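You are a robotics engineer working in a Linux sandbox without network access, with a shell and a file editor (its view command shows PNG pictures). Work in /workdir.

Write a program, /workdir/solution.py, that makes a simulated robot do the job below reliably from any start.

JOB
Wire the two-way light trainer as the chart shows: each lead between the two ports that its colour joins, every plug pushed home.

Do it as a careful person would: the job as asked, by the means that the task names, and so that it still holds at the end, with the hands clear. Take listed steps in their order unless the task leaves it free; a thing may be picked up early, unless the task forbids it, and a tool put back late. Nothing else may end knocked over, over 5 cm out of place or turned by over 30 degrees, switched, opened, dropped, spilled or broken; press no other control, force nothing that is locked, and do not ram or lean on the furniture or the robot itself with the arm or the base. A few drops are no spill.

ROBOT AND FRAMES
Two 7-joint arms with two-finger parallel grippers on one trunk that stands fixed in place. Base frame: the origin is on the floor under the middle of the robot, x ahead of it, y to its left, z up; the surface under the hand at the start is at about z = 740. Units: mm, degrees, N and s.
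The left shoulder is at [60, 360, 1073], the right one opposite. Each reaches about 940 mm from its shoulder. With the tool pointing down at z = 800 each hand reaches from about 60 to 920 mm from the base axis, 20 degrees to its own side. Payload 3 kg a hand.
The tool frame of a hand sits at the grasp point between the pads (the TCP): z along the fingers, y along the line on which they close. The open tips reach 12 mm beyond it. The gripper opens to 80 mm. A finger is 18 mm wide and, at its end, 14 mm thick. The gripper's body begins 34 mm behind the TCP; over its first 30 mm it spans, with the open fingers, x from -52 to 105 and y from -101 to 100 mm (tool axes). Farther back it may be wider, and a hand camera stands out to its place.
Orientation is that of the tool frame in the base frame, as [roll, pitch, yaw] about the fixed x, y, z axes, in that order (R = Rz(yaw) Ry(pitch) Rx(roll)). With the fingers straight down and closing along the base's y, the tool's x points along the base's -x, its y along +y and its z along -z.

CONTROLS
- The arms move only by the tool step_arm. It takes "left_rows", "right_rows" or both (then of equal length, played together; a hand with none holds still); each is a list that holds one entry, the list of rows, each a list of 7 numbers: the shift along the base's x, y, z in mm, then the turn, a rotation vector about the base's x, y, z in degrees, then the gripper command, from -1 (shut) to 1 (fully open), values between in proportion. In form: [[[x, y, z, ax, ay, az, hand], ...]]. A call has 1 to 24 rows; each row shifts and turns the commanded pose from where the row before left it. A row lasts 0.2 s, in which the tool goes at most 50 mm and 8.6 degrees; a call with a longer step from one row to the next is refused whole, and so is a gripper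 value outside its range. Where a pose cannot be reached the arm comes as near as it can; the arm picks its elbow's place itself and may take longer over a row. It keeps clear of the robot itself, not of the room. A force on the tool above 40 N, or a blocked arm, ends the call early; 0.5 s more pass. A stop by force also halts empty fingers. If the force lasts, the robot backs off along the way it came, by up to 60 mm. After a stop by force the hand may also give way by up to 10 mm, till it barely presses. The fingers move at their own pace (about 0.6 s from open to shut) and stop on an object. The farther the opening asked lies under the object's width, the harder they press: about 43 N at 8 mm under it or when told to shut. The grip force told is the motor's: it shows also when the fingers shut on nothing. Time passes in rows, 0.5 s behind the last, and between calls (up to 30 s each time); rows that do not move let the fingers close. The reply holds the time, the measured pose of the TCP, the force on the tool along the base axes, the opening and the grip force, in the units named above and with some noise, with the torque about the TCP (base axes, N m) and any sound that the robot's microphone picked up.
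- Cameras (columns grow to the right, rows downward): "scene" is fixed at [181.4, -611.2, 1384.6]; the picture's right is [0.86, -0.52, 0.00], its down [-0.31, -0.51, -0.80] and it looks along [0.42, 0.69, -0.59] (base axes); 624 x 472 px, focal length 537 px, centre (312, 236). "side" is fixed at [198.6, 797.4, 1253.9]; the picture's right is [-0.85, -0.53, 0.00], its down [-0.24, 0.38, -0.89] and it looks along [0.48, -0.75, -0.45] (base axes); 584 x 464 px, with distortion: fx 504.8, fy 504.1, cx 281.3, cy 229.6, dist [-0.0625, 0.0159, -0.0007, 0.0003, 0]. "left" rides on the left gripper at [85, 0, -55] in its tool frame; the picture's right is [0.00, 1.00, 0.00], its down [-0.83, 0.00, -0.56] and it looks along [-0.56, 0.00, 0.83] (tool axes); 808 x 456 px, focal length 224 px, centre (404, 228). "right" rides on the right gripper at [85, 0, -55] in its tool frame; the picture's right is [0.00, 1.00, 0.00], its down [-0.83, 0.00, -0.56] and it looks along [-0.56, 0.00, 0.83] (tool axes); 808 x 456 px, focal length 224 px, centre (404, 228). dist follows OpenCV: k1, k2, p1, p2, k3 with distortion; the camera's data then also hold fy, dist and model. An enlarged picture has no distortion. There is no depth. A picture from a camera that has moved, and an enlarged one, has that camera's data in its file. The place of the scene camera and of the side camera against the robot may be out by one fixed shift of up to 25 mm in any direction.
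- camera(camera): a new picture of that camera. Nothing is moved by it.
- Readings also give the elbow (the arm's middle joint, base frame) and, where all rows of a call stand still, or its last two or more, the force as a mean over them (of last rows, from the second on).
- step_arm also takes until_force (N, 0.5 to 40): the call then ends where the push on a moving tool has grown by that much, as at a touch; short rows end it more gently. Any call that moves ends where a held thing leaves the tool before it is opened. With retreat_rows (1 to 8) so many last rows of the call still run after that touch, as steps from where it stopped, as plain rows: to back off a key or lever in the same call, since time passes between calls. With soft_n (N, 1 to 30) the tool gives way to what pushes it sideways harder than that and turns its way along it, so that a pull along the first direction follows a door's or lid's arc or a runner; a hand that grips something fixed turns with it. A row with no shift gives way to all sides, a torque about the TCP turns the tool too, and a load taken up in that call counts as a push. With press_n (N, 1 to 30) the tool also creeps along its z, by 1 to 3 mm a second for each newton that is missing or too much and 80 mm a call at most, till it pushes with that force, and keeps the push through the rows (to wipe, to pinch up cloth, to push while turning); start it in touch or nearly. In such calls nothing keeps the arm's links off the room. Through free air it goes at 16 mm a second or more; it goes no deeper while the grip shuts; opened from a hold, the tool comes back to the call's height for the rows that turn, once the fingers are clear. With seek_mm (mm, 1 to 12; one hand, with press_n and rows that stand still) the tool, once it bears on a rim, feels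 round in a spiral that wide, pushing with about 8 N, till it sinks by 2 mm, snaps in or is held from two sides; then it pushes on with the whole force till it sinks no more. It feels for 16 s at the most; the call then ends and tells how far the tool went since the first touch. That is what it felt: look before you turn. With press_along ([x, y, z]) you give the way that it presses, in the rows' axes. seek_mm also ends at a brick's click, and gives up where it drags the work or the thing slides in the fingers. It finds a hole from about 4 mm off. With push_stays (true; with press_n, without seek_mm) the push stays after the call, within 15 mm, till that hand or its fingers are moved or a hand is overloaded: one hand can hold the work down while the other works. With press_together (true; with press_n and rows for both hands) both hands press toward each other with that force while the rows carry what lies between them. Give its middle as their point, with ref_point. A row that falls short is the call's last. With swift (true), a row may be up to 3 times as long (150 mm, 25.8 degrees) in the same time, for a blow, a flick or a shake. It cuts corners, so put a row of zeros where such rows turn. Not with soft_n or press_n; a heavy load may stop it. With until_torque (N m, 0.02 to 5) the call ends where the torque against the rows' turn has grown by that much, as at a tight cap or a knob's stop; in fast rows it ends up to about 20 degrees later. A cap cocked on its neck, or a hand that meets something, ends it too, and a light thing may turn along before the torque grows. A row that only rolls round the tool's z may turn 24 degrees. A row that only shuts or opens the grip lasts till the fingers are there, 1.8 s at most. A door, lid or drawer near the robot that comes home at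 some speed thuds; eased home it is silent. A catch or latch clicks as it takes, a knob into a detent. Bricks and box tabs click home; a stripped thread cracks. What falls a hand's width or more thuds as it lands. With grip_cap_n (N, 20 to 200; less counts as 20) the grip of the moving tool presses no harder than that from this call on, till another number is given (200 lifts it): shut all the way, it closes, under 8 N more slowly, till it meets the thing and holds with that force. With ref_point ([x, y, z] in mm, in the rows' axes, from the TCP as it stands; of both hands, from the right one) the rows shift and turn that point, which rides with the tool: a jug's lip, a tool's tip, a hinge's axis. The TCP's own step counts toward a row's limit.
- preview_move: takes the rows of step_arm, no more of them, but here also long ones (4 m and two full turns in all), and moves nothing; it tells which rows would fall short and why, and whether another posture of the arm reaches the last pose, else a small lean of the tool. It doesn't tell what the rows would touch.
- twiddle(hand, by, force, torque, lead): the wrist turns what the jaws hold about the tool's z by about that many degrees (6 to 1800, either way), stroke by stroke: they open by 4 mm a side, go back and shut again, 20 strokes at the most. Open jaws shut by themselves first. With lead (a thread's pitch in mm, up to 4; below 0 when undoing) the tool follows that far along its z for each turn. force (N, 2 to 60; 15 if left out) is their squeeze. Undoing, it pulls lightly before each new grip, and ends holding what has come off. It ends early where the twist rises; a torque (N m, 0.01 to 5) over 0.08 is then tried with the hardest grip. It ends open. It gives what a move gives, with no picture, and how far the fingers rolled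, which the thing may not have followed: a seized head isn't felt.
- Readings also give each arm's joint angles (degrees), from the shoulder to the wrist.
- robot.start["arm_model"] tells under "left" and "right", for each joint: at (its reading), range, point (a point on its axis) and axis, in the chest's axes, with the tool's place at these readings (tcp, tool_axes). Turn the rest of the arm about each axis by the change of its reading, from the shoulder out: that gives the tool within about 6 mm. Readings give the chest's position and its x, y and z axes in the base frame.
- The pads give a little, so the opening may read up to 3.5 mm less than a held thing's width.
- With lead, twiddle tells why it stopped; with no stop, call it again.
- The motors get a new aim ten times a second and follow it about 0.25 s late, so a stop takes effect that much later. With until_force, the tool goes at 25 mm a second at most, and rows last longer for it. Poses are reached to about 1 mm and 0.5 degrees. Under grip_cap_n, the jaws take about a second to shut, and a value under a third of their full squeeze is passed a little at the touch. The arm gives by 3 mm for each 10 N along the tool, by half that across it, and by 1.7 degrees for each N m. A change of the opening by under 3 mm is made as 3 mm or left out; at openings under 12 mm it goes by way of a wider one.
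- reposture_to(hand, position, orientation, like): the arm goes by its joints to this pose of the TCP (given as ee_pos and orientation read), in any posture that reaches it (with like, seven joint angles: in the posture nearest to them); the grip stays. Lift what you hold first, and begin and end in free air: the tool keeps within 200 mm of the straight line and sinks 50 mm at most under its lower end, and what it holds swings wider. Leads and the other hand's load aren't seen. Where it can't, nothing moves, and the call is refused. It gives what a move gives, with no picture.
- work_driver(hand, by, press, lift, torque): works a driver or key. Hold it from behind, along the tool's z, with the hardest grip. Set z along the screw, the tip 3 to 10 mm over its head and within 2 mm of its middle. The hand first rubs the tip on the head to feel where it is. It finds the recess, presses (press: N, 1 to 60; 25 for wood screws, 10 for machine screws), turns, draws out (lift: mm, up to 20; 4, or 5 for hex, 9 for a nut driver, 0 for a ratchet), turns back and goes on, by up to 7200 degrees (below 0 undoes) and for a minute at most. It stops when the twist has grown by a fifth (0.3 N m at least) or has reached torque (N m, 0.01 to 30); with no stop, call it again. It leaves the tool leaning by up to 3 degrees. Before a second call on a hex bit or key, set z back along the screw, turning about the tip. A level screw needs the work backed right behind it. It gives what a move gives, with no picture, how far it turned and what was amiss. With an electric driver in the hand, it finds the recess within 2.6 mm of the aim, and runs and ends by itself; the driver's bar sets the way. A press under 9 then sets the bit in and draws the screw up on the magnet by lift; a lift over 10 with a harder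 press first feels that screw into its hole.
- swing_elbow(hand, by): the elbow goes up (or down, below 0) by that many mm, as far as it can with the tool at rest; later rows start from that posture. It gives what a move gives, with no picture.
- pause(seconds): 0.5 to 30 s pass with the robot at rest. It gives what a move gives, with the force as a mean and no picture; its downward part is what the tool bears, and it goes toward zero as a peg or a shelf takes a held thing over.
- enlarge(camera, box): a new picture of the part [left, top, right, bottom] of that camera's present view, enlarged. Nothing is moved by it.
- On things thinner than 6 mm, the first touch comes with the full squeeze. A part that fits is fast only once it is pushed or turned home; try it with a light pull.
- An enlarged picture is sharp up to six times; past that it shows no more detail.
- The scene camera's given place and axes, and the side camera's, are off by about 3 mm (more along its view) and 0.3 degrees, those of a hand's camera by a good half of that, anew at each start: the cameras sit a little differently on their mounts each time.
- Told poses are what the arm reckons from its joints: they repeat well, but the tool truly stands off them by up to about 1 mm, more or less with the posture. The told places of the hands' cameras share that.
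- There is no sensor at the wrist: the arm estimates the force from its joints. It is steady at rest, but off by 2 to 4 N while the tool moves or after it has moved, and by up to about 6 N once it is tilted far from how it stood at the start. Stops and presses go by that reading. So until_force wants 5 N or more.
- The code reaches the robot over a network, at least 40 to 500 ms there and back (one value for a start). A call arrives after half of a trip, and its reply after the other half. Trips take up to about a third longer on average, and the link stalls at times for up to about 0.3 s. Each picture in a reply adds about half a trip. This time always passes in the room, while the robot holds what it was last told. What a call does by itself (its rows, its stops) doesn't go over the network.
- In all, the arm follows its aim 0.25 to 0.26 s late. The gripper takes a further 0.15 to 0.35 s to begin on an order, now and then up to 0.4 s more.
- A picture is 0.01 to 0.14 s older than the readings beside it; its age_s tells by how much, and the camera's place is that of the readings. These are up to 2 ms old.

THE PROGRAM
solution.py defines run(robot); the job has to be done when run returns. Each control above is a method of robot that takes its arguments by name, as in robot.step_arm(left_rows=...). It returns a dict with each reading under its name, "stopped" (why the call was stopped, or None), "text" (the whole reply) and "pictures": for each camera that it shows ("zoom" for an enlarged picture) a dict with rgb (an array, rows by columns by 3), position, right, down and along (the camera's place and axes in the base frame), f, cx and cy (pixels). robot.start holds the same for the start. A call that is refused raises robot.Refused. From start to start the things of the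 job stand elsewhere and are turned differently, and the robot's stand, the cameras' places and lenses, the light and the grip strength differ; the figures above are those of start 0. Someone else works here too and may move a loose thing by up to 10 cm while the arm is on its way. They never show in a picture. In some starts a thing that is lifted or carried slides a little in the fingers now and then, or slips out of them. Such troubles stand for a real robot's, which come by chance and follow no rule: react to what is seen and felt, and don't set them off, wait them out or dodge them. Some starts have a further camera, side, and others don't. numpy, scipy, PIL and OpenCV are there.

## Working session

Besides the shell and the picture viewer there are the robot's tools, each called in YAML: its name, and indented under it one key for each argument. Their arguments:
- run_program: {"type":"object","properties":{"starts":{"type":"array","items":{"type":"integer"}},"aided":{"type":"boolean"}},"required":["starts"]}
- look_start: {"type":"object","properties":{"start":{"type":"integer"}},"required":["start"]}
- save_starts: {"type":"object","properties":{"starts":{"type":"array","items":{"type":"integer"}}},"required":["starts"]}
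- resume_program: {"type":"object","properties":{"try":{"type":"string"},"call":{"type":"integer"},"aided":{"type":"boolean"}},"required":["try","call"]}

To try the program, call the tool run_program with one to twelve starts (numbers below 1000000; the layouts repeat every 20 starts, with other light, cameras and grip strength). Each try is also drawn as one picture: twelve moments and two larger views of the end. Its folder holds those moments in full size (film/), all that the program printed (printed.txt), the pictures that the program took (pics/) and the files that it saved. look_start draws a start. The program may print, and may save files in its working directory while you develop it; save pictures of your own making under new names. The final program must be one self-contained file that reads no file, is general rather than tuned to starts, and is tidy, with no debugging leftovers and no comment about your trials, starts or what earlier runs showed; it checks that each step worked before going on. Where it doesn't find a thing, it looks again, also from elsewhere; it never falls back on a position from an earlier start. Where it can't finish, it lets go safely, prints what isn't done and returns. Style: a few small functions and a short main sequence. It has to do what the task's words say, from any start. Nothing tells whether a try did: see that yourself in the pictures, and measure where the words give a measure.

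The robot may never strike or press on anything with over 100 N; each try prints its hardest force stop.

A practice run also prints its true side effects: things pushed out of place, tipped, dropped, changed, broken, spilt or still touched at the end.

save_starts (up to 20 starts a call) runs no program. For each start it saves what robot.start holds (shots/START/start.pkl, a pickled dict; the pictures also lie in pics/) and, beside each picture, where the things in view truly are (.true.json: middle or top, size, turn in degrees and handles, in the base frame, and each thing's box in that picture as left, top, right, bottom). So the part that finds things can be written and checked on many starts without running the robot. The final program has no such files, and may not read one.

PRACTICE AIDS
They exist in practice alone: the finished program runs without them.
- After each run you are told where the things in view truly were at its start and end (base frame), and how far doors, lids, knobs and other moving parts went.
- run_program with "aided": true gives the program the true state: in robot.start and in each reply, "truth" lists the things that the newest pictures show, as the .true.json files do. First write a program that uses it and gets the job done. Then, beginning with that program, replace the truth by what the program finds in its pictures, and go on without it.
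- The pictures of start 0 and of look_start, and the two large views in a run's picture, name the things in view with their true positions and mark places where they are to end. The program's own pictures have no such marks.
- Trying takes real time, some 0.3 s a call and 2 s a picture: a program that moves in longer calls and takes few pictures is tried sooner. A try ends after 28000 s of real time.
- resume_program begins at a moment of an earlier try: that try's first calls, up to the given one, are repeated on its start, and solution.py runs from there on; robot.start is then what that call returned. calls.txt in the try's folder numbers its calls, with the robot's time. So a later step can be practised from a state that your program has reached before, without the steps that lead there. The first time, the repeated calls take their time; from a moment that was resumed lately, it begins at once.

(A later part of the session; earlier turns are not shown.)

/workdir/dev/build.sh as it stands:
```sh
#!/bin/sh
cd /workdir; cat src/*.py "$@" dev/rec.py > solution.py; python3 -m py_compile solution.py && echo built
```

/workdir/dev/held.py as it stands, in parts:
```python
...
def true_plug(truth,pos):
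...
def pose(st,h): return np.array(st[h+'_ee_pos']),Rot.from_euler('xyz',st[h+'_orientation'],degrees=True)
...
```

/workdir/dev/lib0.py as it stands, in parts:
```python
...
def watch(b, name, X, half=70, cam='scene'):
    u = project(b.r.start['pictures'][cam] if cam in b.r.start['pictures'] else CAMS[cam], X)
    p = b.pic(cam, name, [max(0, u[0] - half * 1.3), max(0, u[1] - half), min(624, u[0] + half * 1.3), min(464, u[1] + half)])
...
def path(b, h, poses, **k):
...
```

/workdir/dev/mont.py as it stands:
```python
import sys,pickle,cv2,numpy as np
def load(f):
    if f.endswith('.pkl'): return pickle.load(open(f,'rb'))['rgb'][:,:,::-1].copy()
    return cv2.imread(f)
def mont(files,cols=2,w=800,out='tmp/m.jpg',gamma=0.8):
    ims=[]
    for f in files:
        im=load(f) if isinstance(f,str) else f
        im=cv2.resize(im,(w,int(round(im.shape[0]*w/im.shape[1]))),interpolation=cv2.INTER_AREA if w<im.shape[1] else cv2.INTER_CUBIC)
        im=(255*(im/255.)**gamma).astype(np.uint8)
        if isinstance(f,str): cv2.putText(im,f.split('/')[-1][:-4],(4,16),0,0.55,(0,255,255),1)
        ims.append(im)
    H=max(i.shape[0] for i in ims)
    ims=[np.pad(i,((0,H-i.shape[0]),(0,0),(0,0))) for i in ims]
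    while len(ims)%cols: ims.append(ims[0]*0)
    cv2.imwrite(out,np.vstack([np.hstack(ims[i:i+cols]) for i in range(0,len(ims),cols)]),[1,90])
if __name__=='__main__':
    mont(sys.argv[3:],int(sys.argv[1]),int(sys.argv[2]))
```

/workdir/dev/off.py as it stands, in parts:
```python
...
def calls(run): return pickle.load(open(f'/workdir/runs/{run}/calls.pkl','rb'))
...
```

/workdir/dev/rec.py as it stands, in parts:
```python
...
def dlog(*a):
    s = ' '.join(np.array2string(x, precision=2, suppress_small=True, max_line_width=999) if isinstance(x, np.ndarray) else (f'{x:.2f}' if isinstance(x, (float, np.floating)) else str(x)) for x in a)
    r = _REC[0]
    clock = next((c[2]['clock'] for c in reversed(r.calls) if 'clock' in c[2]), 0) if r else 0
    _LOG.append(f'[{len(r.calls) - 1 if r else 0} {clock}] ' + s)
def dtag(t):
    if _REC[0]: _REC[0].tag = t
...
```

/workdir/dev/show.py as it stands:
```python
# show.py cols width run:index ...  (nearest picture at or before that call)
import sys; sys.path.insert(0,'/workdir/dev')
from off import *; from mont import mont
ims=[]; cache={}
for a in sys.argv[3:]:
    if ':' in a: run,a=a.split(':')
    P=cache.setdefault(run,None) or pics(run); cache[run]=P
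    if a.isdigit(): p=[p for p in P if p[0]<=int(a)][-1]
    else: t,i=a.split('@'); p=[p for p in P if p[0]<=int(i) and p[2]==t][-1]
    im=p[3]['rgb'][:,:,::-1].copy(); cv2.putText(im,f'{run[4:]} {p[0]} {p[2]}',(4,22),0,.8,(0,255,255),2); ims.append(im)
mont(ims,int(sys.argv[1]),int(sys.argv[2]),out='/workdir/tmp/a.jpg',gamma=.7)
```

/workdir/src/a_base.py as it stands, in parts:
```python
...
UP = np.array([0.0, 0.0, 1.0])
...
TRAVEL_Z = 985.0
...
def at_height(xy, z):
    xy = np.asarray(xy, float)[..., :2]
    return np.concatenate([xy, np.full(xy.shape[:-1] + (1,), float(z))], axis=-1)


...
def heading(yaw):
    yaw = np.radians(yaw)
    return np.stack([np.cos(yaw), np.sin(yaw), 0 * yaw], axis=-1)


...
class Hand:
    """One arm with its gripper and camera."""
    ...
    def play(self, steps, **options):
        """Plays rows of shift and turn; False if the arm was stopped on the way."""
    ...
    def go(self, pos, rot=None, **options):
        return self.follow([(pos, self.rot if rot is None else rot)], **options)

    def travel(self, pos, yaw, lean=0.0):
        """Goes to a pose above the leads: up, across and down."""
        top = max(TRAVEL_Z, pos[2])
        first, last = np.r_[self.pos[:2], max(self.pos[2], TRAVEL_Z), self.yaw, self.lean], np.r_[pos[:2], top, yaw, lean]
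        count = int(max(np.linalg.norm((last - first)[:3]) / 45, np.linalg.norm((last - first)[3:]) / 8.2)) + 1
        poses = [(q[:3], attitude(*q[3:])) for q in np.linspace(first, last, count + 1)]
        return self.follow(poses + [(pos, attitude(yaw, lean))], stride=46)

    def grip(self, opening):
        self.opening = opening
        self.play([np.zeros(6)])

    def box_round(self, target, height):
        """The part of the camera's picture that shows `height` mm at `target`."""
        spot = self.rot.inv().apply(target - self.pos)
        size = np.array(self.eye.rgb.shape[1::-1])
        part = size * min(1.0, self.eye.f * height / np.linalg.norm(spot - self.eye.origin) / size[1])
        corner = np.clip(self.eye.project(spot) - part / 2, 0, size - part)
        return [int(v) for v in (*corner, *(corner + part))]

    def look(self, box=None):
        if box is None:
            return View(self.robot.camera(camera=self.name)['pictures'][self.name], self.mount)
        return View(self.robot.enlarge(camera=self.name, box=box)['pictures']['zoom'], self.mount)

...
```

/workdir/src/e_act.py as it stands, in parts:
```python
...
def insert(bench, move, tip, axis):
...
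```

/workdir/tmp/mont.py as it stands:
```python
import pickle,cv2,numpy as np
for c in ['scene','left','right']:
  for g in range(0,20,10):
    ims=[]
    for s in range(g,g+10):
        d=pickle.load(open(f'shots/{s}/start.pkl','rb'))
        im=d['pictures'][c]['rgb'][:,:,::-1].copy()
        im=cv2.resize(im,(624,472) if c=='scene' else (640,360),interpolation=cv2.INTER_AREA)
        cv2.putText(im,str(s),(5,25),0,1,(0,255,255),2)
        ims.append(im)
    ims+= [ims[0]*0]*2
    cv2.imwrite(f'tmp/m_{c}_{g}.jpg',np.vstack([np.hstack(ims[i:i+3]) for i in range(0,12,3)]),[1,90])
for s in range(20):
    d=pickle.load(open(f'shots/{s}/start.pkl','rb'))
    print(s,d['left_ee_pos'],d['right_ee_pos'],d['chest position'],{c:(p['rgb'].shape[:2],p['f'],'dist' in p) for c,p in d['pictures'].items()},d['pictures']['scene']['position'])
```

View /workdir/tmp/m.jpg

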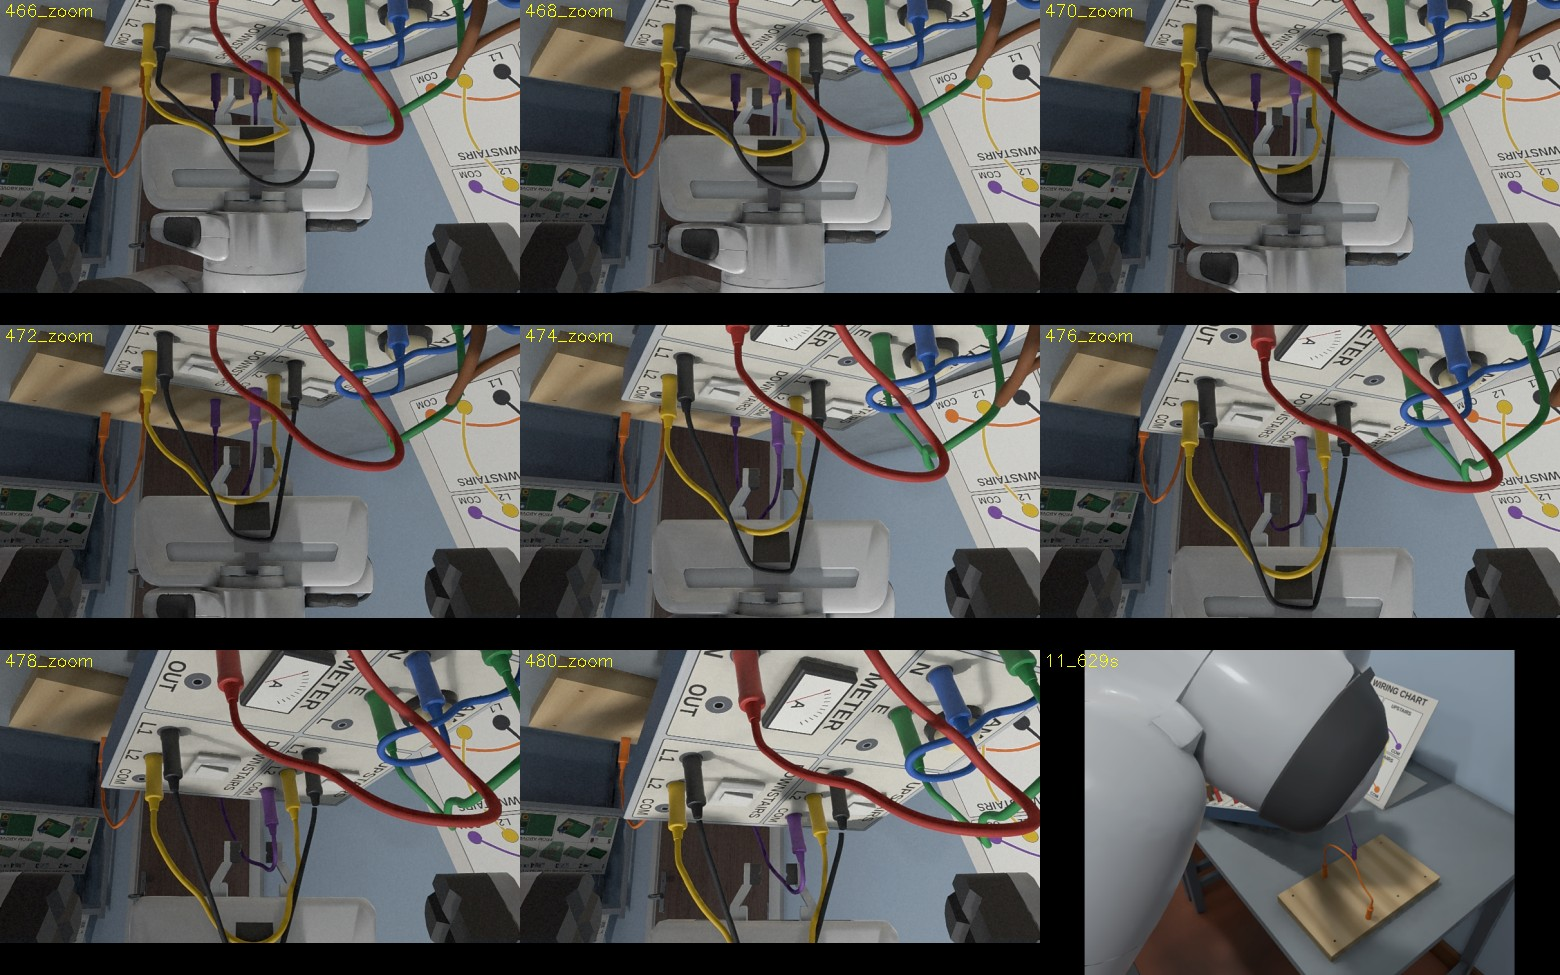

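```bash
cd /workdir && nproc
for r in 010_start3:183 010_start4:198 010_start17:123 010_start9:481; do python3 - $r <<'EOF'
import sys; sys.path.insert(0,'/workdir/dev')
from off import *
run,i=sys.argv[1].split(':'); i=int(i); C=calls(run)
for k in range(i-3,i+1):
    c=C[k]; h='left' if 'left_rows' in c[1] else 'right'
    print(run,k,c[3],h,c[2][h+'_ee_pos'],c[2][h+'_orientation'],c[2][h+'_contact_force'],c[2][h+'_grip_width'],c[2].get('heard'))
EOF
done
cat > dev/e8.py <<'EOF'


def two_hands(robot):
    robot.start = dict(robot.start)
    robot.start['pictures'] = {n: robot.camera(camera=n)['pictures'][n] for n in ('left', 'right')}
    return Hand(robot, 'left'), Hand(robot, 'right')


def run(robot):
    h, o = sorted(two_hands(robot), key=lambda h: h.pos[2])
    h.opening = 24
    target = h.pos + [0, 0, 40]
    dtag('side')
    yaw = -o.side * 55
    o.travel(target - 200 * heading(yaw) + 100 * UP, yaw, -30)
    def see():
        o.look(o.box_round(target, 180)); h.look()
        dlog(h.pos, h.force, h.reply.get('heard'), h.reply['stopped'])
    see()
    f = heading(h.yaw)
    h.go(h.pos + 30 * UP + 12 * f, stride=4, until_force=7); see()
    h.grip(60); see()
    h.go(h.pos + 40 * UP + 55 * f, stride=4, until_force=7); see()
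    h.go(at_height(h.pos, TRAVEL_Z), stride=5, until_force=7); see()
EOF
dev/build.sh dev/e8.py
```

```text
2
010_start3 180 push right [721.5, -20.8, 808.2] [-179.8, -4.0, -89.8] [-3.4, -1.3, 17.3] 11.3 snap
010_start3 181 release right [721.4, -20.9, 808.2] [-180.0, -4.1, -89.7] [0.4, 1.3, 1.8] 22.3 None
010_start3 182 release right [720.9, -20.9, 829.5] [-180.0, -4.1, -89.7] [1.0, 1.7, -0.2] 22.3 None
010_start3 183 release right [720.3, -20.6, 985.9] [-179.9, -4.0, -89.7] [0.0, 0.7, -0.4] 22.3 pop
010_start4 195 push left [495.4, -59.4, 805.8] [179.8, -7.0, 84.9] [-6.1, 6.4, 22.4] 11.6 snap
010_start4 196 release left [495.3, -59.3, 806.0] [179.8, -6.8, 84.9] [-0.2, 0.0, 1.5] 22.4 None
010_start4 197 release left [495.0, -59.5, 826.4] [-179.8, -7.0, 84.9] [1.9, -1.3, -0.8] 22.4 None
010_start4 198 release left [495.4, -59.3, 984.9] [-179.8, -6.9, 84.9] [0.3, -0.2, -0.3] 22.4 pop, thud
010_start17 120 push right [490.9, -147.5, 808.6] [-179.9, -1.2, 112.8] [-5.1, -2.9, 24.2] 10.8 snap
010_start17 121 release right [490.7, -147.6, 808.7] [180.0, -1.2, 112.8] [2.3, 1.0, 1.4] 21.6 None
010_start17 122 release right [490.4, -147.7, 829.2] [179.9, -1.2, 112.8] [0.5, -0.5, -4.1] 21.6 None
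010_start17 123 release right [490.8, -147.4, 984.6] [180.0, -1.2, 112.8] [1.2, 1.4, -3.7] 21.6 pop
010_start9 478 push right [502.4, 30.9, 808.8] [-179.8, -0.5, 128.1] [-5.9, -6.7, 23.0] 11.2 snap
010_start9 479 release right [502.3, 30.8, 809.0] [-179.8, -0.6, 128.1] [0.2, -1.2, 2.5] 22.3 None
010_start9 480 release right [502.2, 30.4, 829.2] [-179.9, -0.6, 128.1] [0.1, 0.4, 1.8] 22.3 None
010_start9 481 release right [502.9, 30.4, 984.7] [-179.8, -0.7, 128.1] [2.4, 0.4, 0.7] 22.3 pop
built
```

resume_program:
  try: "010_start9"
  call: 415

```text
start 9: the program ran to its end; ended at 633 s after 17 calls; force stops 0; side effects: none; picture: runs/013_start9/film.png
truly, at the start (base frame, mm): red lead middle [474.0, 354.0, 850.0]; red plug middle [474.0, 419.0, 773.0], turned -90.0 degrees; red plug middle [474.0, 289.0, 773.0], turned -90.0 degrees; green lead middle [559.0, 354.0, 850.0]; green plug middle [559.0, 419.0, 773.0], turned -90.0 degrees; green plug middle [559.0, 289.0, 773.0], turned -90.0 degrees; black lead middle [644.0, 354.0, 850.0]; black plug middle [644.0, 419.0, 773.0], turned -90.0 degrees; black plug middle [644.0, 289.0, 773.0], turned -90.0 degrees; brown lead middle [729.0, 354.0, 850.0]; brown plug middle [729.0, 419.0, 773.0], turned -90.0 degrees; brown plug middle [729.0, 289.0, 773.0], turned -90.0 degrees; blue lead middle [474.0, -246.0, 850.0]; blue plug middle [474.0, -181.0, 773.0], turned -90.0 degrees; blue plug middle [474.0, -311.0, 773.0], turned -90.0 degrees; orange lead middle [559.0, -246.0, 850.0]
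truly, at the end (base frame, mm): red lead middle [512.0, 116.0, 861.0]; red plug middle [486.0, 139.0, 791.0], turned 64.0 degrees; red plug middle [496.0, 68.0, 791.0], turned -131.0 degrees; green lead middle [597.0, 104.0, 856.0]; green plug middle [597.0, 140.0, 791.0], turned 145.0 degrees; green plug middle [608.0, 65.0, 791.0], turned -23.0 degrees; black lead middle [571.0, -4.0, 865.0]; black plug middle [510.0, -27.0, 791.0], turned 151.0 degrees; black plug middle [619.0, -11.0, 791.0], turned -59.0 degrees; brown lead middle [531.0, 188.0, 854.0]; brown plug middle [586.0, 211.0, 791.0], turned 74.0 degrees; brown plug middle [480.0, 179.0, 791.0], turned 115.0 degrees; blue lead middle [588.0, 127.0, 828.0]; blue plug middle [592.0, 175.0, 791.0], turned 40.0 degrees; blue plug middle [603.0, 100.0, 791.0], turned 135.0 degrees; orange lead middle [557.0, -239.0, 848.0]
```

resume_program:
  try: "010_start17"
  call: 121

```text
start 17: the program ran to its end; ended at 245 s after 17 calls; force stops 0; side effects: none; picture: runs/014_start17/film.png
truly, at the start (base frame, mm): red lead middle [474.0, 154.0, 850.0]; red plug middle [474.0, 219.0, 773.0], turned -90.0 degrees; red plug middle [474.0, 89.0, 773.0], turned -90.0 degrees; green lead middle [559.0, 154.0, 850.0]; green plug middle [559.0, 219.0, 773.0], turned -90.0 degrees; green plug middle [559.0, 89.0, 773.0], turned -90.0 degrees; black lead middle [644.0, 154.0, 850.0]; black plug middle [644.0, 219.0, 773.0], turned -90.0 degrees; black plug middle [644.0, 89.0, 773.0], turned -90.0 degrees; brown lead middle [729.0, 154.0, 850.0]; brown plug middle [729.0, 219.0, 773.0], turned -90.0 degrees; brown plug middle [729.0, 89.0, 773.0], turned -90.0 degrees; blue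 lead middle [474.0, -446.0, 850.0]; blue plug middle [474.0, -381.0, 773.0], turned -90.0 degrees; blue plug middle [474.0, -511.0, 773.0], turned -90.0 degrees; orange lead middle [559.0, -446.0, 850.0]
truly, at the end (base frame, mm): red lead middle [474.0, 154.0, 850.0]; red plug middle [474.0, 219.0, 773.0], turned -90.0 degrees; red plug middle [474.0, 89.0, 773.0], turned -90.0 degrees; green lead middle [559.0, 149.0, 850.0]; green plug middle [559.0, 219.0, 773.0], turned -90.0 degrees; green plug middle [559.0, 88.0, 773.0], turned -90.0 degrees; black lead middle [557.0, -215.0, 865.0]; black plug middle [492.0, -205.0, 791.0], turned 131.0 degrees; black plug middle [602.0, -204.0, 791.0], turned -64.0 degrees; brown lead middle [727.0, 152.0, 851.0]; brown plug middle [729.0, 219.0, 773.0], turned -93.0 degrees; brown plug middle [729.0, 89.0, 773.0], turned -78.0 degrees; blue lead middle [501.0, -202.0, 846.0]; blue plug middle [491.0, -150.0, 791.0], turned -17.0 degrees; blue plug middle [493.0, -277.0, 791.0], turned 112.0 degrees; orange lead middle [560.0, -422.0, 836.0]
```

resume_program:
  try: "010_start3"
  call: 181

```text
start 3: the program ran to its end; ended at 292 s after 17 calls; force stops 0; side effects: blue lead is still touched; picture: runs/015_start3/film.png
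truly, at the start (base frame, mm): red lead middle [574.0, 254.0, 850.0]; red plug middle [574.0, 319.0, 773.0], turned -90.0 degrees; red plug middle [574.0, 189.0, 773.0], turned -90.0 degrees; green lead middle [659.0, 254.0, 850.0]; green plug middle [659.0, 319.0, 773.0], turned -90.0 degrees; green plug middle [659.0, 189.0, 773.0], turned -90.0 degrees; black lead middle [744.0, 254.0, 850.0]; black plug middle [744.0, 319.0, 773.0], turned -90.0 degrees; black plug middle [744.0, 189.0, 773.0], turned -90.0 degrees; brown lead middle [829.0, 254.0, 850.0]; brown plug middle [829.0, 319.0, 773.0], turned -90.0 degrees; brown plug middle [829.0, 189.0, 773.0], turned -90.0 degrees; blue lead middle [574.0, -346.0, 850.0]; blue plug middle [574.0, -281.0, 773.0], turned -90.0 degrees; blue plug middle [574.0, -411.0, 773.0], turned -90.0 degrees; orange lead middle [659.0, -346.0, 850.0]
truly, at the end (base frame, mm): red lead middle [574.0, 254.0, 850.0]; red plug middle [574.0, 319.0, 773.0], turned -90.0 degrees; red plug middle [574.0, 189.0, 773.0], turned -90.0 degrees; green lead middle [656.0, 239.0, 842.0]; green plug middle [659.0, 319.0, 773.0], turned -92.0 degrees; green plug middle [659.0, 188.0, 773.0], turned -90.0 degrees; black lead middle [656.0, -159.0, 832.0]; black plug middle [603.0, -123.0, 791.0], turned 158.0 degrees; black plug middle [713.0, -131.0, 791.0], turned -70.0 degrees; brown lead middle [830.0, 250.0, 850.0]; brown plug middle [829.0, 320.0, 773.0], turned -89.0 degrees; brown plug middle [829.0, 188.0, 773.0], turned -90.0 degrees; blue lead middle [732.0, 26.0, 866.0]; blue plug middle [721.0, -20.0, 791.0], turned -112.0 degrees; blue plug middle [727.0, 56.0, 791.0], turned -31.0 degrees; orange lead middle [660.0, -321.0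, 835.0]
```

```bash
cd /workdir && cat runs/013_start9/log.txt runs/014_start17/log.txt runs/015_start3/log.txt; cat > dev/watch.py <<'EOF'
# watch.py width RUN... : side zooms (turned upright) of e8 runs
import sys,glob,cv2,numpy as np; sys.path.insert(0,'/workdir/dev')
from mont import mont
ims=[]
for run in sys.argv[2:]:
    fs=sorted(glob.glob(f'/workdir/runs/{run}/pics/*zoom.png'),key=lambda f:int(f.split('/')[-1].split('_')[0]))[-5:]
    ims+=[cv2.imread(f)[::-1,::-1][:,120:-120].copy() for f in fs]
mont(ims,5,int(sys.argv[1]),out='/workdir/tmp/a.jpg',gamma=.7)
EOF
python3 dev/watch.py 330 013_start9 014_start17 015_start3
```

```text
[5 617.0] [630.3 -81.3 810. ] [1.2 0.  1.7] None None
[8 619.9] [636.7 -91.5 828.7] [ 0.3  1.6 -1.3] None None
[11 621.6] [636.9 -91.5 829. ] [ 0.2  0.7 -0.8] None None
[14 626.3] [ 668.8 -136.6  868.4] [ 1.1 -1.6 -0.8] None None
[17 632.2] [ 668.7 -136.8  986.4] [ 2.3 -1.6  0.9] None None
[5 226.6] [ 490.6 -147.8  808.9] [2.3 1.  1.4] None None
[8 230.0] [ 494.7 -158.5  829.1] [ 1.   2.4 -1.8] None None
[11 232.4] [ 494.7 -158.5  828.8] [ 1.1  2.5 -1.8] None None
[14 237.6] [ 516.4 -208.8  868.4] [ 1.1  1.6 -1. ] None None
[17 244.1] [ 516.3 -209.1  986.1] [ 0.6  1.3 -2.2] None None
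[5 279.9] [721.4 -21.1 808.2] [0.4 1.3 1.8] None None
[8 282.6] [720.6  -9.  829. ] [-0.5  1.1  0.2] None None
[11 284.2] [720.8  -9.3 829. ] [-0.5  1.3  0.3] None None
[14 288.7] [721.2  46.8 868.2] [1.2 0.3 1.1] None None
[17 291.4] [720.5  46.4 898.5] [-0.3  0.5 -1.5] None stopped in row 9 (right hand): the force on the tool changed by as much as was asked; the commanded pose now lies on the row's line, as far along as the tool got
```

View /workdir/tmp/a.jpg

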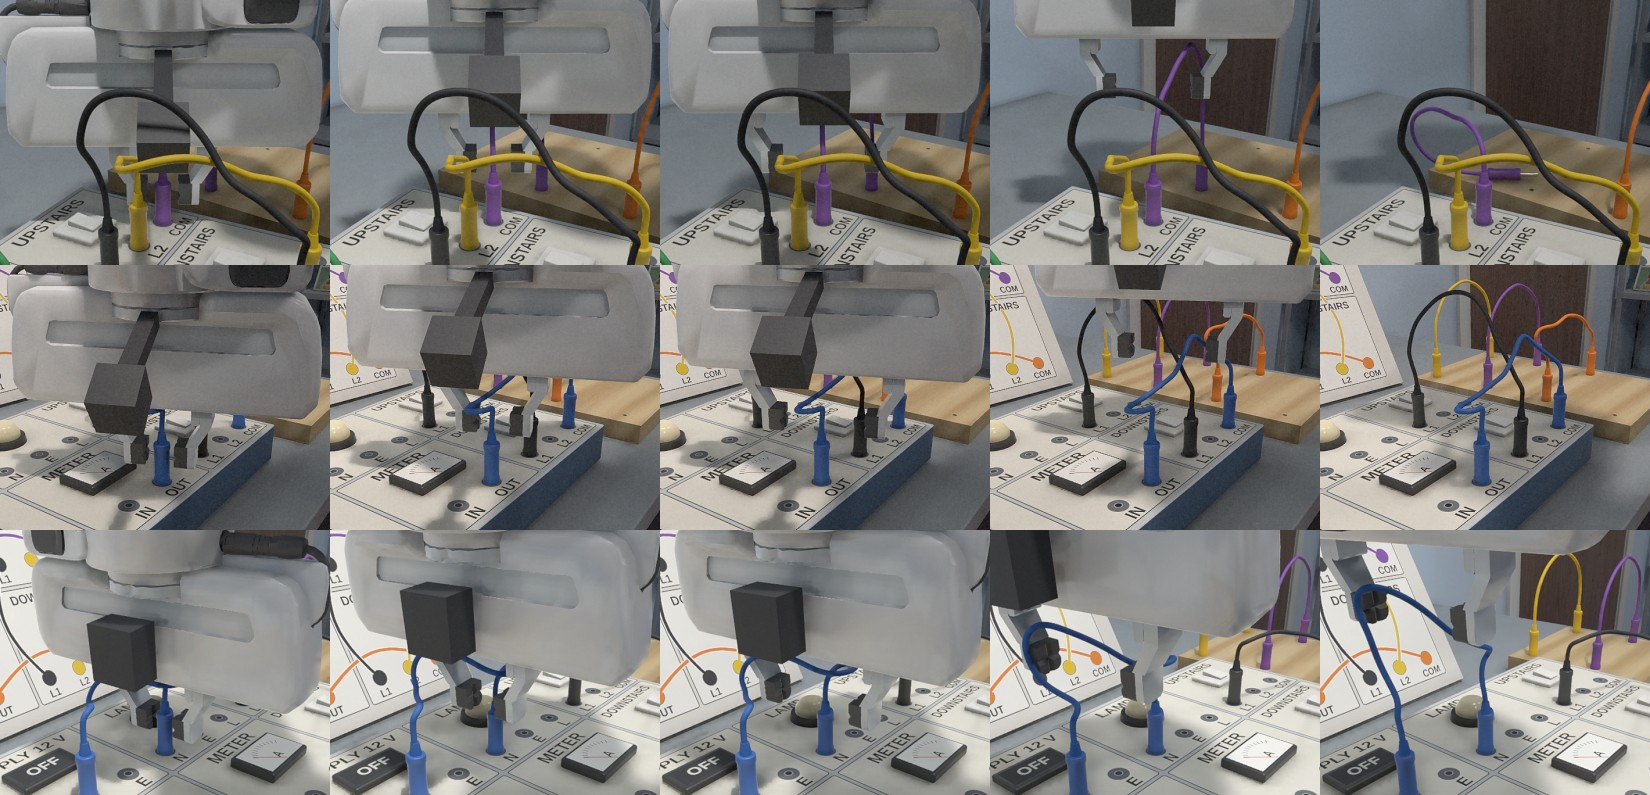

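```bash
cd /workdir
python3 dev/summ.py 010_start3; grep -n "" runs/010_start3/log.txt | awk -F'[][ ]' '{ if (($2>=84 && $2<=104) || $2>=322) print }' | cut -c1-230; python3 dev/show.py 3 520 010_start3:pre@90 wide@96 second@96 after@325 pre@330
```

```text
== 010_start3
25 blk l r>SE [-90,66,4,173] a(3°,-0.1) p19
45 blk l r>U1 [-101,-232,20,-177] a(18°,+0.4) p19
66 blk l SE>D1 [-102,-9,4,90] stand[1.6, 3.0]q0.66 a(5°,+0.6) p14 NOSNAP a(5°,+0.9) p19
96 blu r r>D2 [93,-61,4,-193] a(-10°,-12.8,q0.44/0.61) a(-14°,+4.2) a(-14°,+0.2) p20
124 blu r r>LE [84,208,4,144] a(4°,+1.4) p17
144 blu l D2>SN [49,-100,4,-136] stand[-2.0, -1.6]q0.62 a(5°,+0.9) p18
166 blu r LE>LN [64,90,4,0] stand[-1.2, -2.6]q0.65 a(4°,+0.4) p18
184 yel r r>U2 [83,-53,4,-134] a(4°,-0.2) MISS0.3 a(4°,+0.9) p17 NOSNAP a(3°,+4.2) a(3°,-0.5) MISS3.8 p17
226 yel r r>D2 [141,47,12,-140] a(9°,-0.3) a(10°,+0.2) p17 NOSNAP a(11°,+4.3,q0.58/0.67) a(11°,-0.5) MISS3.8 p15 NOSNAP a(10°,+0.3) p19
274 red l r>FO [-92,-225,4,-164] a(5°,+1.2) p18
292 red l r>MI [-81,58,4,160] a(1°,+0.9) p19
312 brn l r>SL [-90,47,4,134] a(3°,+0.5) p19
330 brn l r>FI [-148,43,20,140] grip0.0 EXC
   heard 183 release pop
34:[86 134.0] aim True [0.07 0.79 0.  ] q [-0.1  -0.21 -1.    0.25  0.  ] 0.86 0.71 0.95 tip [-2.53 -0.56 47.03] 4.90
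35:[90 138.2] enter 5.72 [ 0.11 -0.61] [ 0.4 -1.8  1.5]
36:[91 140.6] push 19.43 False [-1.7 -0.2 12.1] True
37:[94 144.8] left [ 0.6 -1.6  0.2] None
38:[95 144.8] plan SUPPLY N - LAMP N 18.68
39:[96 149.1] MOVE SUPPLY N - LAMP N right [24 14 25] [  93.  -61.    4. -193.]
40:[98 153.1] stand [-0.2 -0.2  0. ] [ 0.   -1.72] 0.63
41:[100 156.5] grip 11.30 [1.1 1.8 3.3]
42:[101 158.5] pulled 10.80 [0.6 1.4 0.5] 0
43:[103 165.1] carried 10.40 [0.7 1.2 1.5]
135:[323 458.2] aim True [ 0.44 -0.11  0.  ] q [-0.7   0.43 -0.45 -1.    0.5 ] 0.46 0.65 0.90 tip [-4.4  -0.62 47.46] 3.00
136:[325 460.6] enter 5.46 [0.69 0.29] [1.8 0.6 2. ]
137:[326 463.0] push 19.35 False [-2.6  2.  12.7] True
138:[329 467.4] left [ 0.4 -2.  -0.1] None
139:[330 467.4] MOVE SUPPLY L - FUSE IN left [22  9  0] [-148.   43.   20.  140.]
140:[333 472.6] stand [0.6 0.2 0. ] [2.57 2.57] 0.59
141:[335 476.2] grip 0.00 [ 0.2 -1.8  1.3]
142:[335 476.2] Traceback (most recent call last):
154:<run_path>.Trouble: the plug was not gripped
```

View /workdir/tmp/a.jpg

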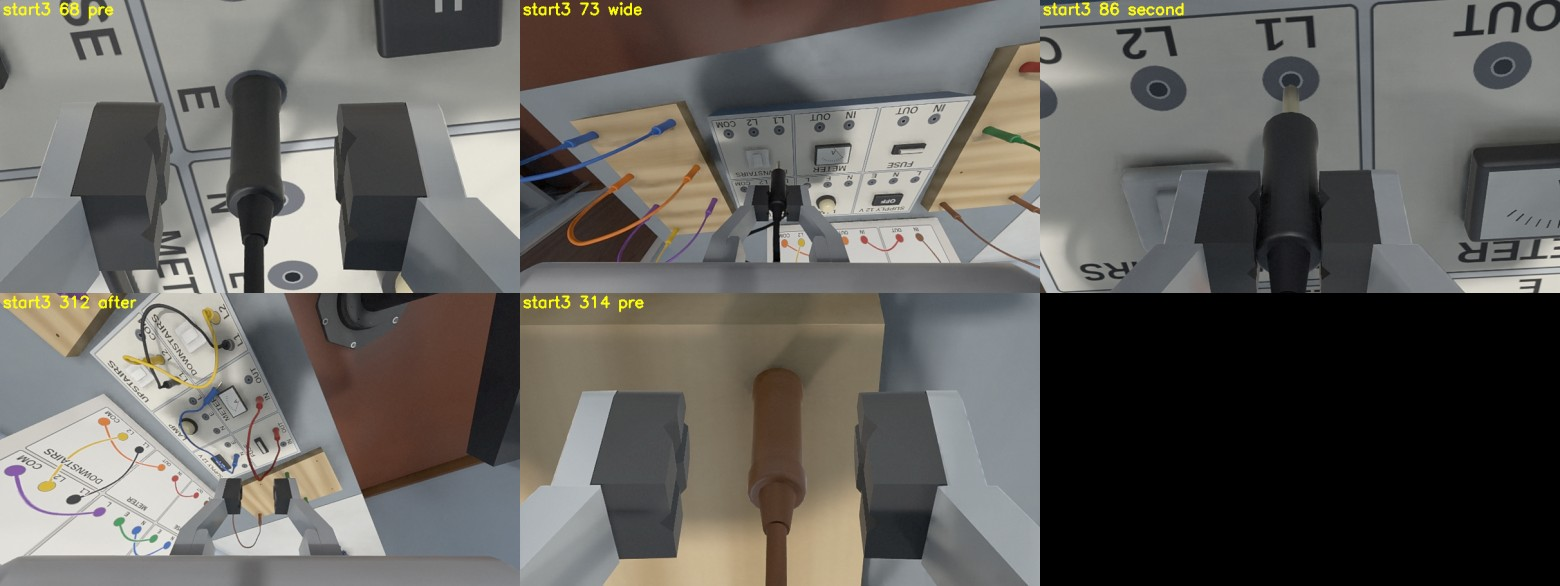

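```bash
cd /workdir && grep -E "^\[(10[3-9]|11[0-9]|12[0-2]) " runs/010_start3/log.txt | cut -c1-200; python3 dev/show.py 3 480 010_start3:pre@99 wide@105 second@109 second@117 after@329 pre@334
```

```text
[103 165.1] carried 10.40 [0.7 1.2 1.5]
[108 167.5] aim True [-0.35 -0.45  0.  ] q [  9.35   8.75  -0.3  -14.25  -2.  ] -12.77 0.44 0.61 tip [ 1.48  0.4  61.62] -10.35
[112 170.0] aim True [-0.08 -0.47  0.  ] q [ 0.   -6.75 -1.   -3.25  0.25] 4.25 0.72 0.91 tip [ 6.91 -0.77 56.58] -13.60
[116 172.3] aim True [-0.2  -0.78  0.  ] q [-0.15  0.19 -0.3   0.    0.25] 0.16 0.72 0.89 tip [ 6.67 -1.15 56.63] -13.60
[119 175.6] enter 4.04 [ 0.39 -0.43] [0.  2.5 3.2]
[120 178.0] push 20.12 False [-1.   1.2 15.3] True
```

View /workdir/tmp/a.jpg

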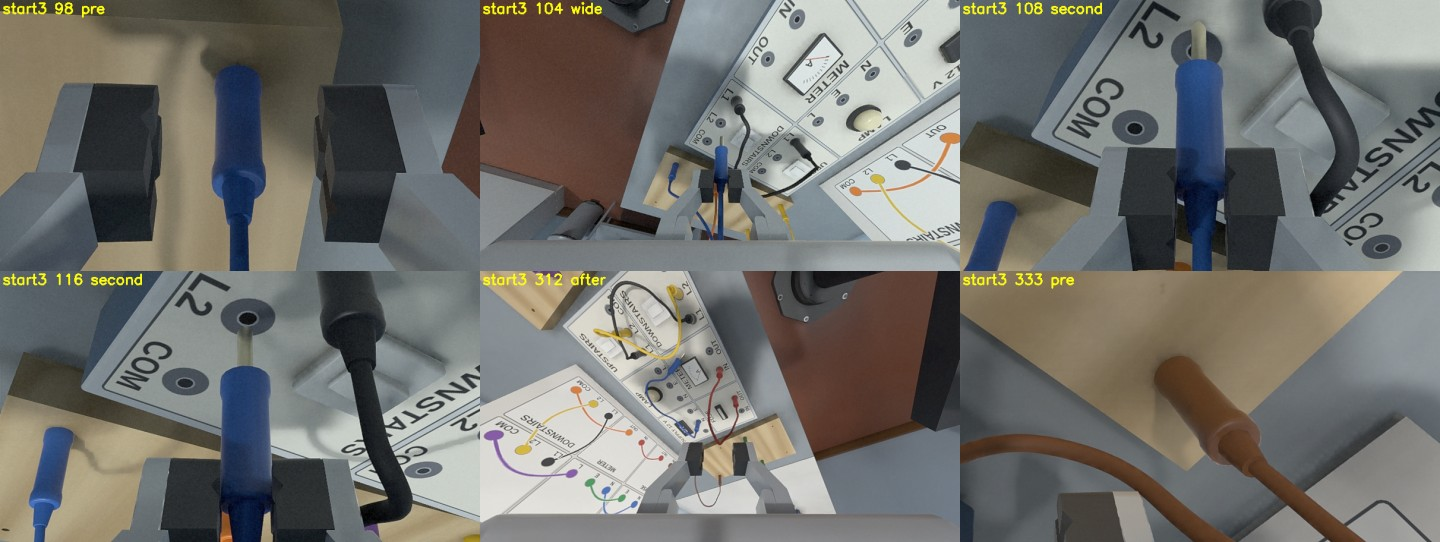

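```bash
cd /workdir && python3 - <<'EOF'
import sys; sys.path.insert(0,'/workdir/dev')
from off import *
C=calls('010_start3')
for k in (328,331,332,334):
    c=C[k]; r=c[2]
    print(k,c[0],c[3],len(c[1].get('left_rows',[[]])[0]),r['left_ee_pos'],r['left_orientation'],r['left_joint angles'],r['left_elbow'],r['stopped'])
print(C[332][2]['text'][:900])
print(C[0][2]['arm_model']['left'])
EOF
cat dev/plan_test.py
```

```text
328 step_arm release 4 [727.5, 90.3, 831.4] [-180.0, -2.7, -132.9] [21.1, 47.7, 0.6, 82.6, 2.7, 50.7, 66.8] [330.0, 254.9, 1225.0] None
331 step_arm pre 24 [789.5, 147.4, 984.8] [-180.0, -10.9, 135.1] [15.3, 64.7, 8.3, 27.6, -12.2, 97.8, -26.1] [365.8, 264.0, 1134.2] None
332 step_arm pre 5 [794.6, 152.6, 819.6] [179.5, -10.9, 127.4] [15.1, 67.2, 4.7, 47.2, -11.4, 74.6, -31.4] [370.0, 268.9, 1120.0] None
334 step_arm grasp 9 [812.1, 169.6, 815.9] [179.6, -10.5, 127.4] [15.0, 78.9, 3.2, 26.3, -9.8, 83.2, -34.9] [374.0, 271.2, 1053.0] None
clock: 472.6
left_ee_pos: [794.6, 152.6, 819.6]
left_orientation: [179.5, -10.9, 127.4]
left_contact_force: [0.5, 0.7, -1.3]
left_moment: [0.14, 0.26, -0.05]
left_grip_width: 26.3
left_finger_force: 0.0
left_joint angles: [15.1, 67.2, 4.7, 47.2, -11.4, 74.6, -31.4]
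left_elbow: [370.0, 268.9, 1120.0]
right_ee_pos: [430.4, -429.1, 1059.9]
right_orientation: [-179.7, -0.4, 179.9]
right_contact_force: [0.2, 1.7, 1.8]
right_moment: [-0.16, 0.05, -0.01]
right_grip_width: 79.9
right_finger_force: 0.1
right_joint angles: [-4.2, -29.6, -5.9, 149.6, -3.7, 60.3, -7.4]
right_elbow: [-25.0, -361.9, 1388.2]
left joints allow a turn about the tool's z of: [180.0, -160.0]
chest position: [0.1, 0.1, 1073.0]
chest axes: [[1.0, 0.0, -0.0001], [0.0, 1.0, 0.0], [0.0001, 0.0, 1.0]]
{'at': [12.32, -1.86, 5.23, 119.87, 0.23, 62.05, 17.52], 'range': [[-164.0, 164.0], [-99.0, 99.0], [-164.0, 164.0], [6.0, 174.0], [-164.0, 164.0], [-33.0, 179.0], [-209.0, 119.0]], 'point': [[60.0, 360.0, 0.0], [60.0, 360.0, 0.0], [50.0, 362.2, 315.8], [128.6, 337.3, 318.5], [488.9, 223.7, 210.9], [488.9, 223.7, 210.9], [572.7, 197.3, 103.8]], 'axis': [[0.0, 0.0, -1.0], [0.2134, 0.977, 0.0], [0.0317, -0.0069, -0.9995], [0.3015, 0.9535, 0.003], [-0.8421, 0.2648, 0.4699], [0.2997, 0.954, -0.0006], [0.0015, 0.0002, 1.0]], 'slides': [False, False, False, False, False, False, False], 'tcp': [572.5, 197.3, 3.8], 'tool_axes': [[-1.0, -0.0014, 0.0015], [-0.0014, 1.0, -0.0002], [-0.0015, -0.0002, -1.0]]}
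import sys,time,json; sys.path.insert(0,'dev')
from off import *
g=src(); globals().update(g); costs=[]; g['dlog']=lambda *a:costs.append(a[-1])
L=pickle.load(open('dev/layouts.pkl','rb'))
class R: start=pickle.load(open('shots/0/start.pkl','rb'))
hands=[Hand(R,n) for n in('left','right')]
W=dict(red=(10,11),green=(2,4),black=(6,13),brown=(0,9),blue=(1,3),orange=(12,15),purple=(5,8),yellow=(7,14))
SH='SL SN SE LN LE LL U1 U2 UC FI FO MI MO D1 D2 DC'.split()+['r']*16
for s in map(int,sys.argv[2:]):
    l=L[s]; leads=[Lead(p,(16+2*i,17+2*i),n) for i,(n,p) in enumerate(W.items())]
    b=Bench(l['trainer'],[np.array([l['x0']+127.5,l['yc']+k*300,762,0]) for k in(1,-1)],np.r_[l['chart'][:3],np.degrees(l['chart'][3]),30,0],leads)
    t0=time.time(); out=[]; n=0
    for lead in sorted(leads,key=lambda x:-urgency(b,x)):
        try: M=plan_walk(b,hands,lead)
        except Trouble: out.append(lead.colour+' FAIL'); lead.holes=set(lead.ports); continue
        n+=len(M); lead.holes=set(lead.ports)
        if sys.argv[1]=='v': out.append(f'\n  {lead.colour} {costs[-1]-4*len(M):.1f}: '+' | '.join(f'{m.hand.name[0]} {SH[m.source]}>{SH[m.target]} y{m.pick_yaw:.0f}>{m.place_yaw:.0f} l{m.lean:.0f} s{m.swing:.0f}' for m in M))
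        else: out.append(f'{lead.colour[:3]}{len(M)}:{costs[-1]-4*len(M):.1f}')
    print(s,n,f'{time.time()-t0:.0f}s',*out)
```

```bash
cd /workdir
python3 - <<'EOF'
import sys,re; sys.path.insert(0,'/workdir/dev')
from held import *
for run in ['010_start%d'%s for s in (0,3,4,9,10,17)]:
    C=calls(run); out=[]
    for i,c in enumerate(C):
        if c[3]=='push':
            h='left' if 'left_rows' in c[1] else 'right'; r=c[2]; p,R=pose(r,h); p0,R0=pose(C[i-1][2],h)
            F=R.inv().apply(np.array(r[h+'_contact_force'])-C[i-1][2][h+'_contact_force']); M=R.inv().apply(np.array(r[h+'_moment'])-C[i-1][2][h+'_moment'])
            snap=r.get('heard')=='snap'
            if not snap:
                t=true_plug(C[i+1][2].get('truth',[]),p)
                t0=true_plug(C[i-1][2].get('truth',[]),p)
                print(run[4:],i,h[0],'F',F.round(1),'M',M.round(2),'moved',R.inv().apply(p-p0).round(1),'stop' if r['stopped'] else 'end', (t[0],t[1][2],t[3],np.degrees(R.inv().apply(t[2])[:2]).round(0)) if t else '', t0[3] if t0 else '')
            else: out.append(np.r_[F,bool(r['stopped'])])
    out=np.array(out); print(run,'ok: n',len(out),'|Fx|,|Fy|,Fz,stopped mean',np.abs(out).mean(0),'max',np.abs(out).max(0))
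EOF
```

```text
start0 80 l F [ 1.6 -0.3 -1. ] M [-0.03 -0.13 -0.18] moved [-1.8 -0.3  8.3] stop ('black', np.float64(796.0), 2, array([3., 1.])) 1
start0 193 r F [-1.1 -0.4  1.1] M [-0.11 -0.06  0.1 ] moved [-0.7  0.4  5.9] stop  
start0 211 r F [ 1.1 -1.7 -1.1] M [-0.03 -0.14  0.12] moved [-0.1  0.2  7.7] stop  
start0 222 r F [-1.   0.6 -1.4] M [-0.09 -0.14 -0.07] moved [0.1 0.1 8.4] stop  
010_start0 ok: n 6 |Fx|,|Fy|,Fz,stopped mean [ 1.94  2.99 14.44  0.  ] max [ 4.69  6.62 16.45  0.  ]
start3 80 l F [  6.9   5.  -19.3] M [-0.13  0.14  0.05] moved [-2.5 -0.1  9.1] end ('black', np.float64(796.0), 3, array([3., 0.])) 1
start3 209 r F [  3.6  -8.4 -17.8] M [ 0.09 -0.02 -0.03] moved [-1.6  0.2 12. ] end ('black', np.float64(791.0), 0, array([ 3., -0.])) 0
start3 247 r F [  6.2   0.5 -19.3] M [-0.22 -0.06 -0.07] moved [-3.8 -0.6 12. ] end ('black', np.float64(791.0), 0, array([10.,  0.])) 0
start3 260 r F [ 10.    4.5 -23. ] M [-0.06  0.06 -0.01] moved [-4.  -0.3 11. ] end ('black', np.float64(791.0), 0, array([11.,  0.])) 0
010_start3 ok: n 12 |Fx|,|Fy|,Fz,stopped mean [ 2.67  2.29 11.85  0.08] max [ 4.78  5.46 16.29  1.  ]
start4 62 l F [ -3.4   1.4 -21.3] M [-0.14 -0.1   0.02] moved [-0.4 -0.2  9.7] end ('black', np.float64(795.0), 2, array([ 9., -0.])) 1
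start4 106 l F [-0.2  2.5  0.3] M [0.01 0.02 0.14] moved [-1.4 -0.4  7.1] stop ('black', np.float64(798.0), 3, array([ 1., -2.])) 1
start4 115 l F [ 2.9  3.3 -1.6] M [ 0.23 -0.23 -0.  ] moved [-1.3  0.2  9.4] stop ('black', np.float64(796.0), 2, array([-1.,  0.])) 1
start4 171 l F [  4.8  -6.5 -22.1] M [0.13 0.16 0.07] moved [-3.4 -0.1 12.6] end ('blue', np.float64(796.0), 2, array([10., -1.])) 1
start4 186 l F [ 0.1 -0.8  1.5] M [-0.07 -0.01 -0.01] moved [-1.4  0.   8.2] stop ('blue', np.float64(796.0), 2, array([ 9., -1.])) 1
010_start4 ok: n 6 |Fx|,|Fy|,Fz,stopped mean [ 4.06  3.31 16.02  0.  ] max [ 8.1   7.7  20.15  0.  ]
start9 244 l F [-2.9  2.9  2.6] M [ 0.25 -0.18  0.11] moved [-0.6  0.   6.7] stop ('brown', np.float64(797.0), 2, array([3., 1.])) 2
start9 254 l F [-2.6 -0.   5.4] M [ 0.04 -0.02  0.18] moved [ 0.1 -0.2  5.4] stop ('brown', np.float64(798.0), 3, array([-0.,  1.])) 3
start9 267 l F [-2.8 -3.   4.6] M [0.04 0.11 0.26] moved [-0.  -0.9  5.5] stop ('brown', np.float64(798.0), 3, array([-3., -1.])) 3
010_start9 ok: n 19 |Fx|,|Fy|,Fz,stopped mean [ 2.51  4.01 14.73  0.21] max [ 6.96  7.91 22.42  1.  ]
start10 208 r F [-0.  -0.2  0.6] M [-0.06  0.03 -0.13] moved [-1.1  0.4  6.9] stop ('black', np.float64(791.0), 0, array([5., 0.])) 0
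start10 217 r F [  2.   -9.7 -18.1] M [ 0.25 -0.01  0.01] moved [-0.1  0.6  8.6] end ('black', np.float64(791.0), 0, array([2., 1.])) 0
010_start10 ok: n 17 |Fx|,|Fy|,Fz,stopped mean [ 2.52  4.25 13.74  0.12] max [ 6.52  7.6  20.98  1.  ]
010_start17 ok: n 6 |Fx|,|Fy|,Fz,stopped mean [ 1.44  3.75 14.66  0.17] max [ 3.89  6.88 21.6   1.  ]
```

```bash
cd /workdir
cat > dev/e9.py <<'EOF'


def two_hands(robot):
    robot.start = dict(robot.start)
    robot.start['pictures'] = {n: robot.camera(camera=n)['pictures'][n] for n in ('left', 'right')}
    return Hand(robot, 'left'), Hand(robot, 'right')


def run(robot):
    h, o = sorted(two_hands(robot), key=lambda h: h.pos[2])
    h.opening = 0
    p0, r0 = h.pos, h.rot
    for k in range(4):
        h.play([np.zeros(6)] * 6, press_n=24, soft_n=3, press_along=[0, 0, -1])
        print((h.pos - p0).round(1), (h.rot * r0.inv()).as_rotvec(degrees=True).round(1), h.force, h.reply.get('heard'), h.reply['stopped'], h.reply['clock'])
        if h.reply.get('heard'): break
    print([l for l in h.reply['text'].splitlines() if l.split(':')[0] not in h.reply])
EOF
dev/build.sh dev/e9.py
```

```text
built
```

resume_program:
  try: "010_start4"
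  call: 105

```text
start 4: the program ran to its end; ended at 190 s after 6 calls; force stops 0; side effects: black lead a is still touched; black lead is still touched; picture: runs/016_start4/film.png
truly, at the start (base frame, mm): red lead middle [424.0, 254.0, 850.0]; red plug middle [424.0, 319.0, 773.0], turned -90.0 degrees; red plug middle [424.0, 189.0, 773.0], turned -90.0 degrees; green lead middle [509.0, 254.0, 850.0]; green plug middle [509.0, 319.0, 773.0], turned -90.0 degrees; green plug middle [509.0, 189.0, 773.0], turned -90.0 degrees; black lead middle [594.0, 254.0, 850.0]; black plug middle [594.0, 319.0, 773.0], turned -90.0 degrees; black plug middle [594.0, 189.0, 773.0], turned -90.0 degrees; brown lead middle [679.0, 254.0, 850.0]; brown plug middle [679.0, 319.0, 773.0], turned -90.0 degrees; brown plug middle [679.0, 189.0, 773.0], turned -90.0 degrees; blue lead middle [424.0, -346.0, 850.0]; blue plug middle [424.0, -281.0, 773.0], turned -90.0 degrees; blue plug middle [424.0, -411.0, 773.0], turned -90.0 degrees; orange lead middle [509.0, -346.0, 850.0]
truly, at the end (base frame, mm): red lead middle [424.0, 254.0, 850.0]; red plug middle [424.0, 319.0, 773.0], turned -90.0 degrees; red plug middle [424.0, 189.0, 773.0], turned -90.0 degrees; green lead middle [507.0, 232.0, 835.0]; green plug middle [509.0, 318.0, 773.0], turned -90.0 degrees; green plug middle [509.0, 189.0, 773.0], turned -88.0 degrees; black lead middle [565.0, -114.0, 857.0]; black plug middle [500.0, -113.0, 797.0], turned 152.0 degrees; black plug middle [608.0, -106.0, 791.0], turned -46.0 degrees; brown lead middle [676.0, 228.0, 833.0]; brown plug middle [679.0, 318.0, 773.0], turned -90.0 degrees; brown plug middle [679.0, 189.0, 773.0], turned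 -89.0 degrees; blue lead middle [424.0, -346.0, 850.0]; blue plug middle [424.0, -281.0, 773.0], turned -90.0 degrees; blue plug middle [424.0, -411.0, 773.0], turned -90.0 degrees; orange lead middle [509.0, -346.0, 850.0]
[ 0.9 -0.2 -6.9] [0.  0.3 0. ] [-2.7  3.  24.7] None None 183.6
[ 0.8 -0.1 -7. ] [-0.1  0.2  0. ] [-0.9  1.6 23.7] None None 185.8
[ 0.8 -0.1 -7.1] [-0.1  0.2  0. ] [-1.5  2.  25.4] None None 187.8
[ 0.8  0.  -7.1] [-0.1  0.2  0. ] [-0.8  1.3 23.6] None None 190.0
[]
```

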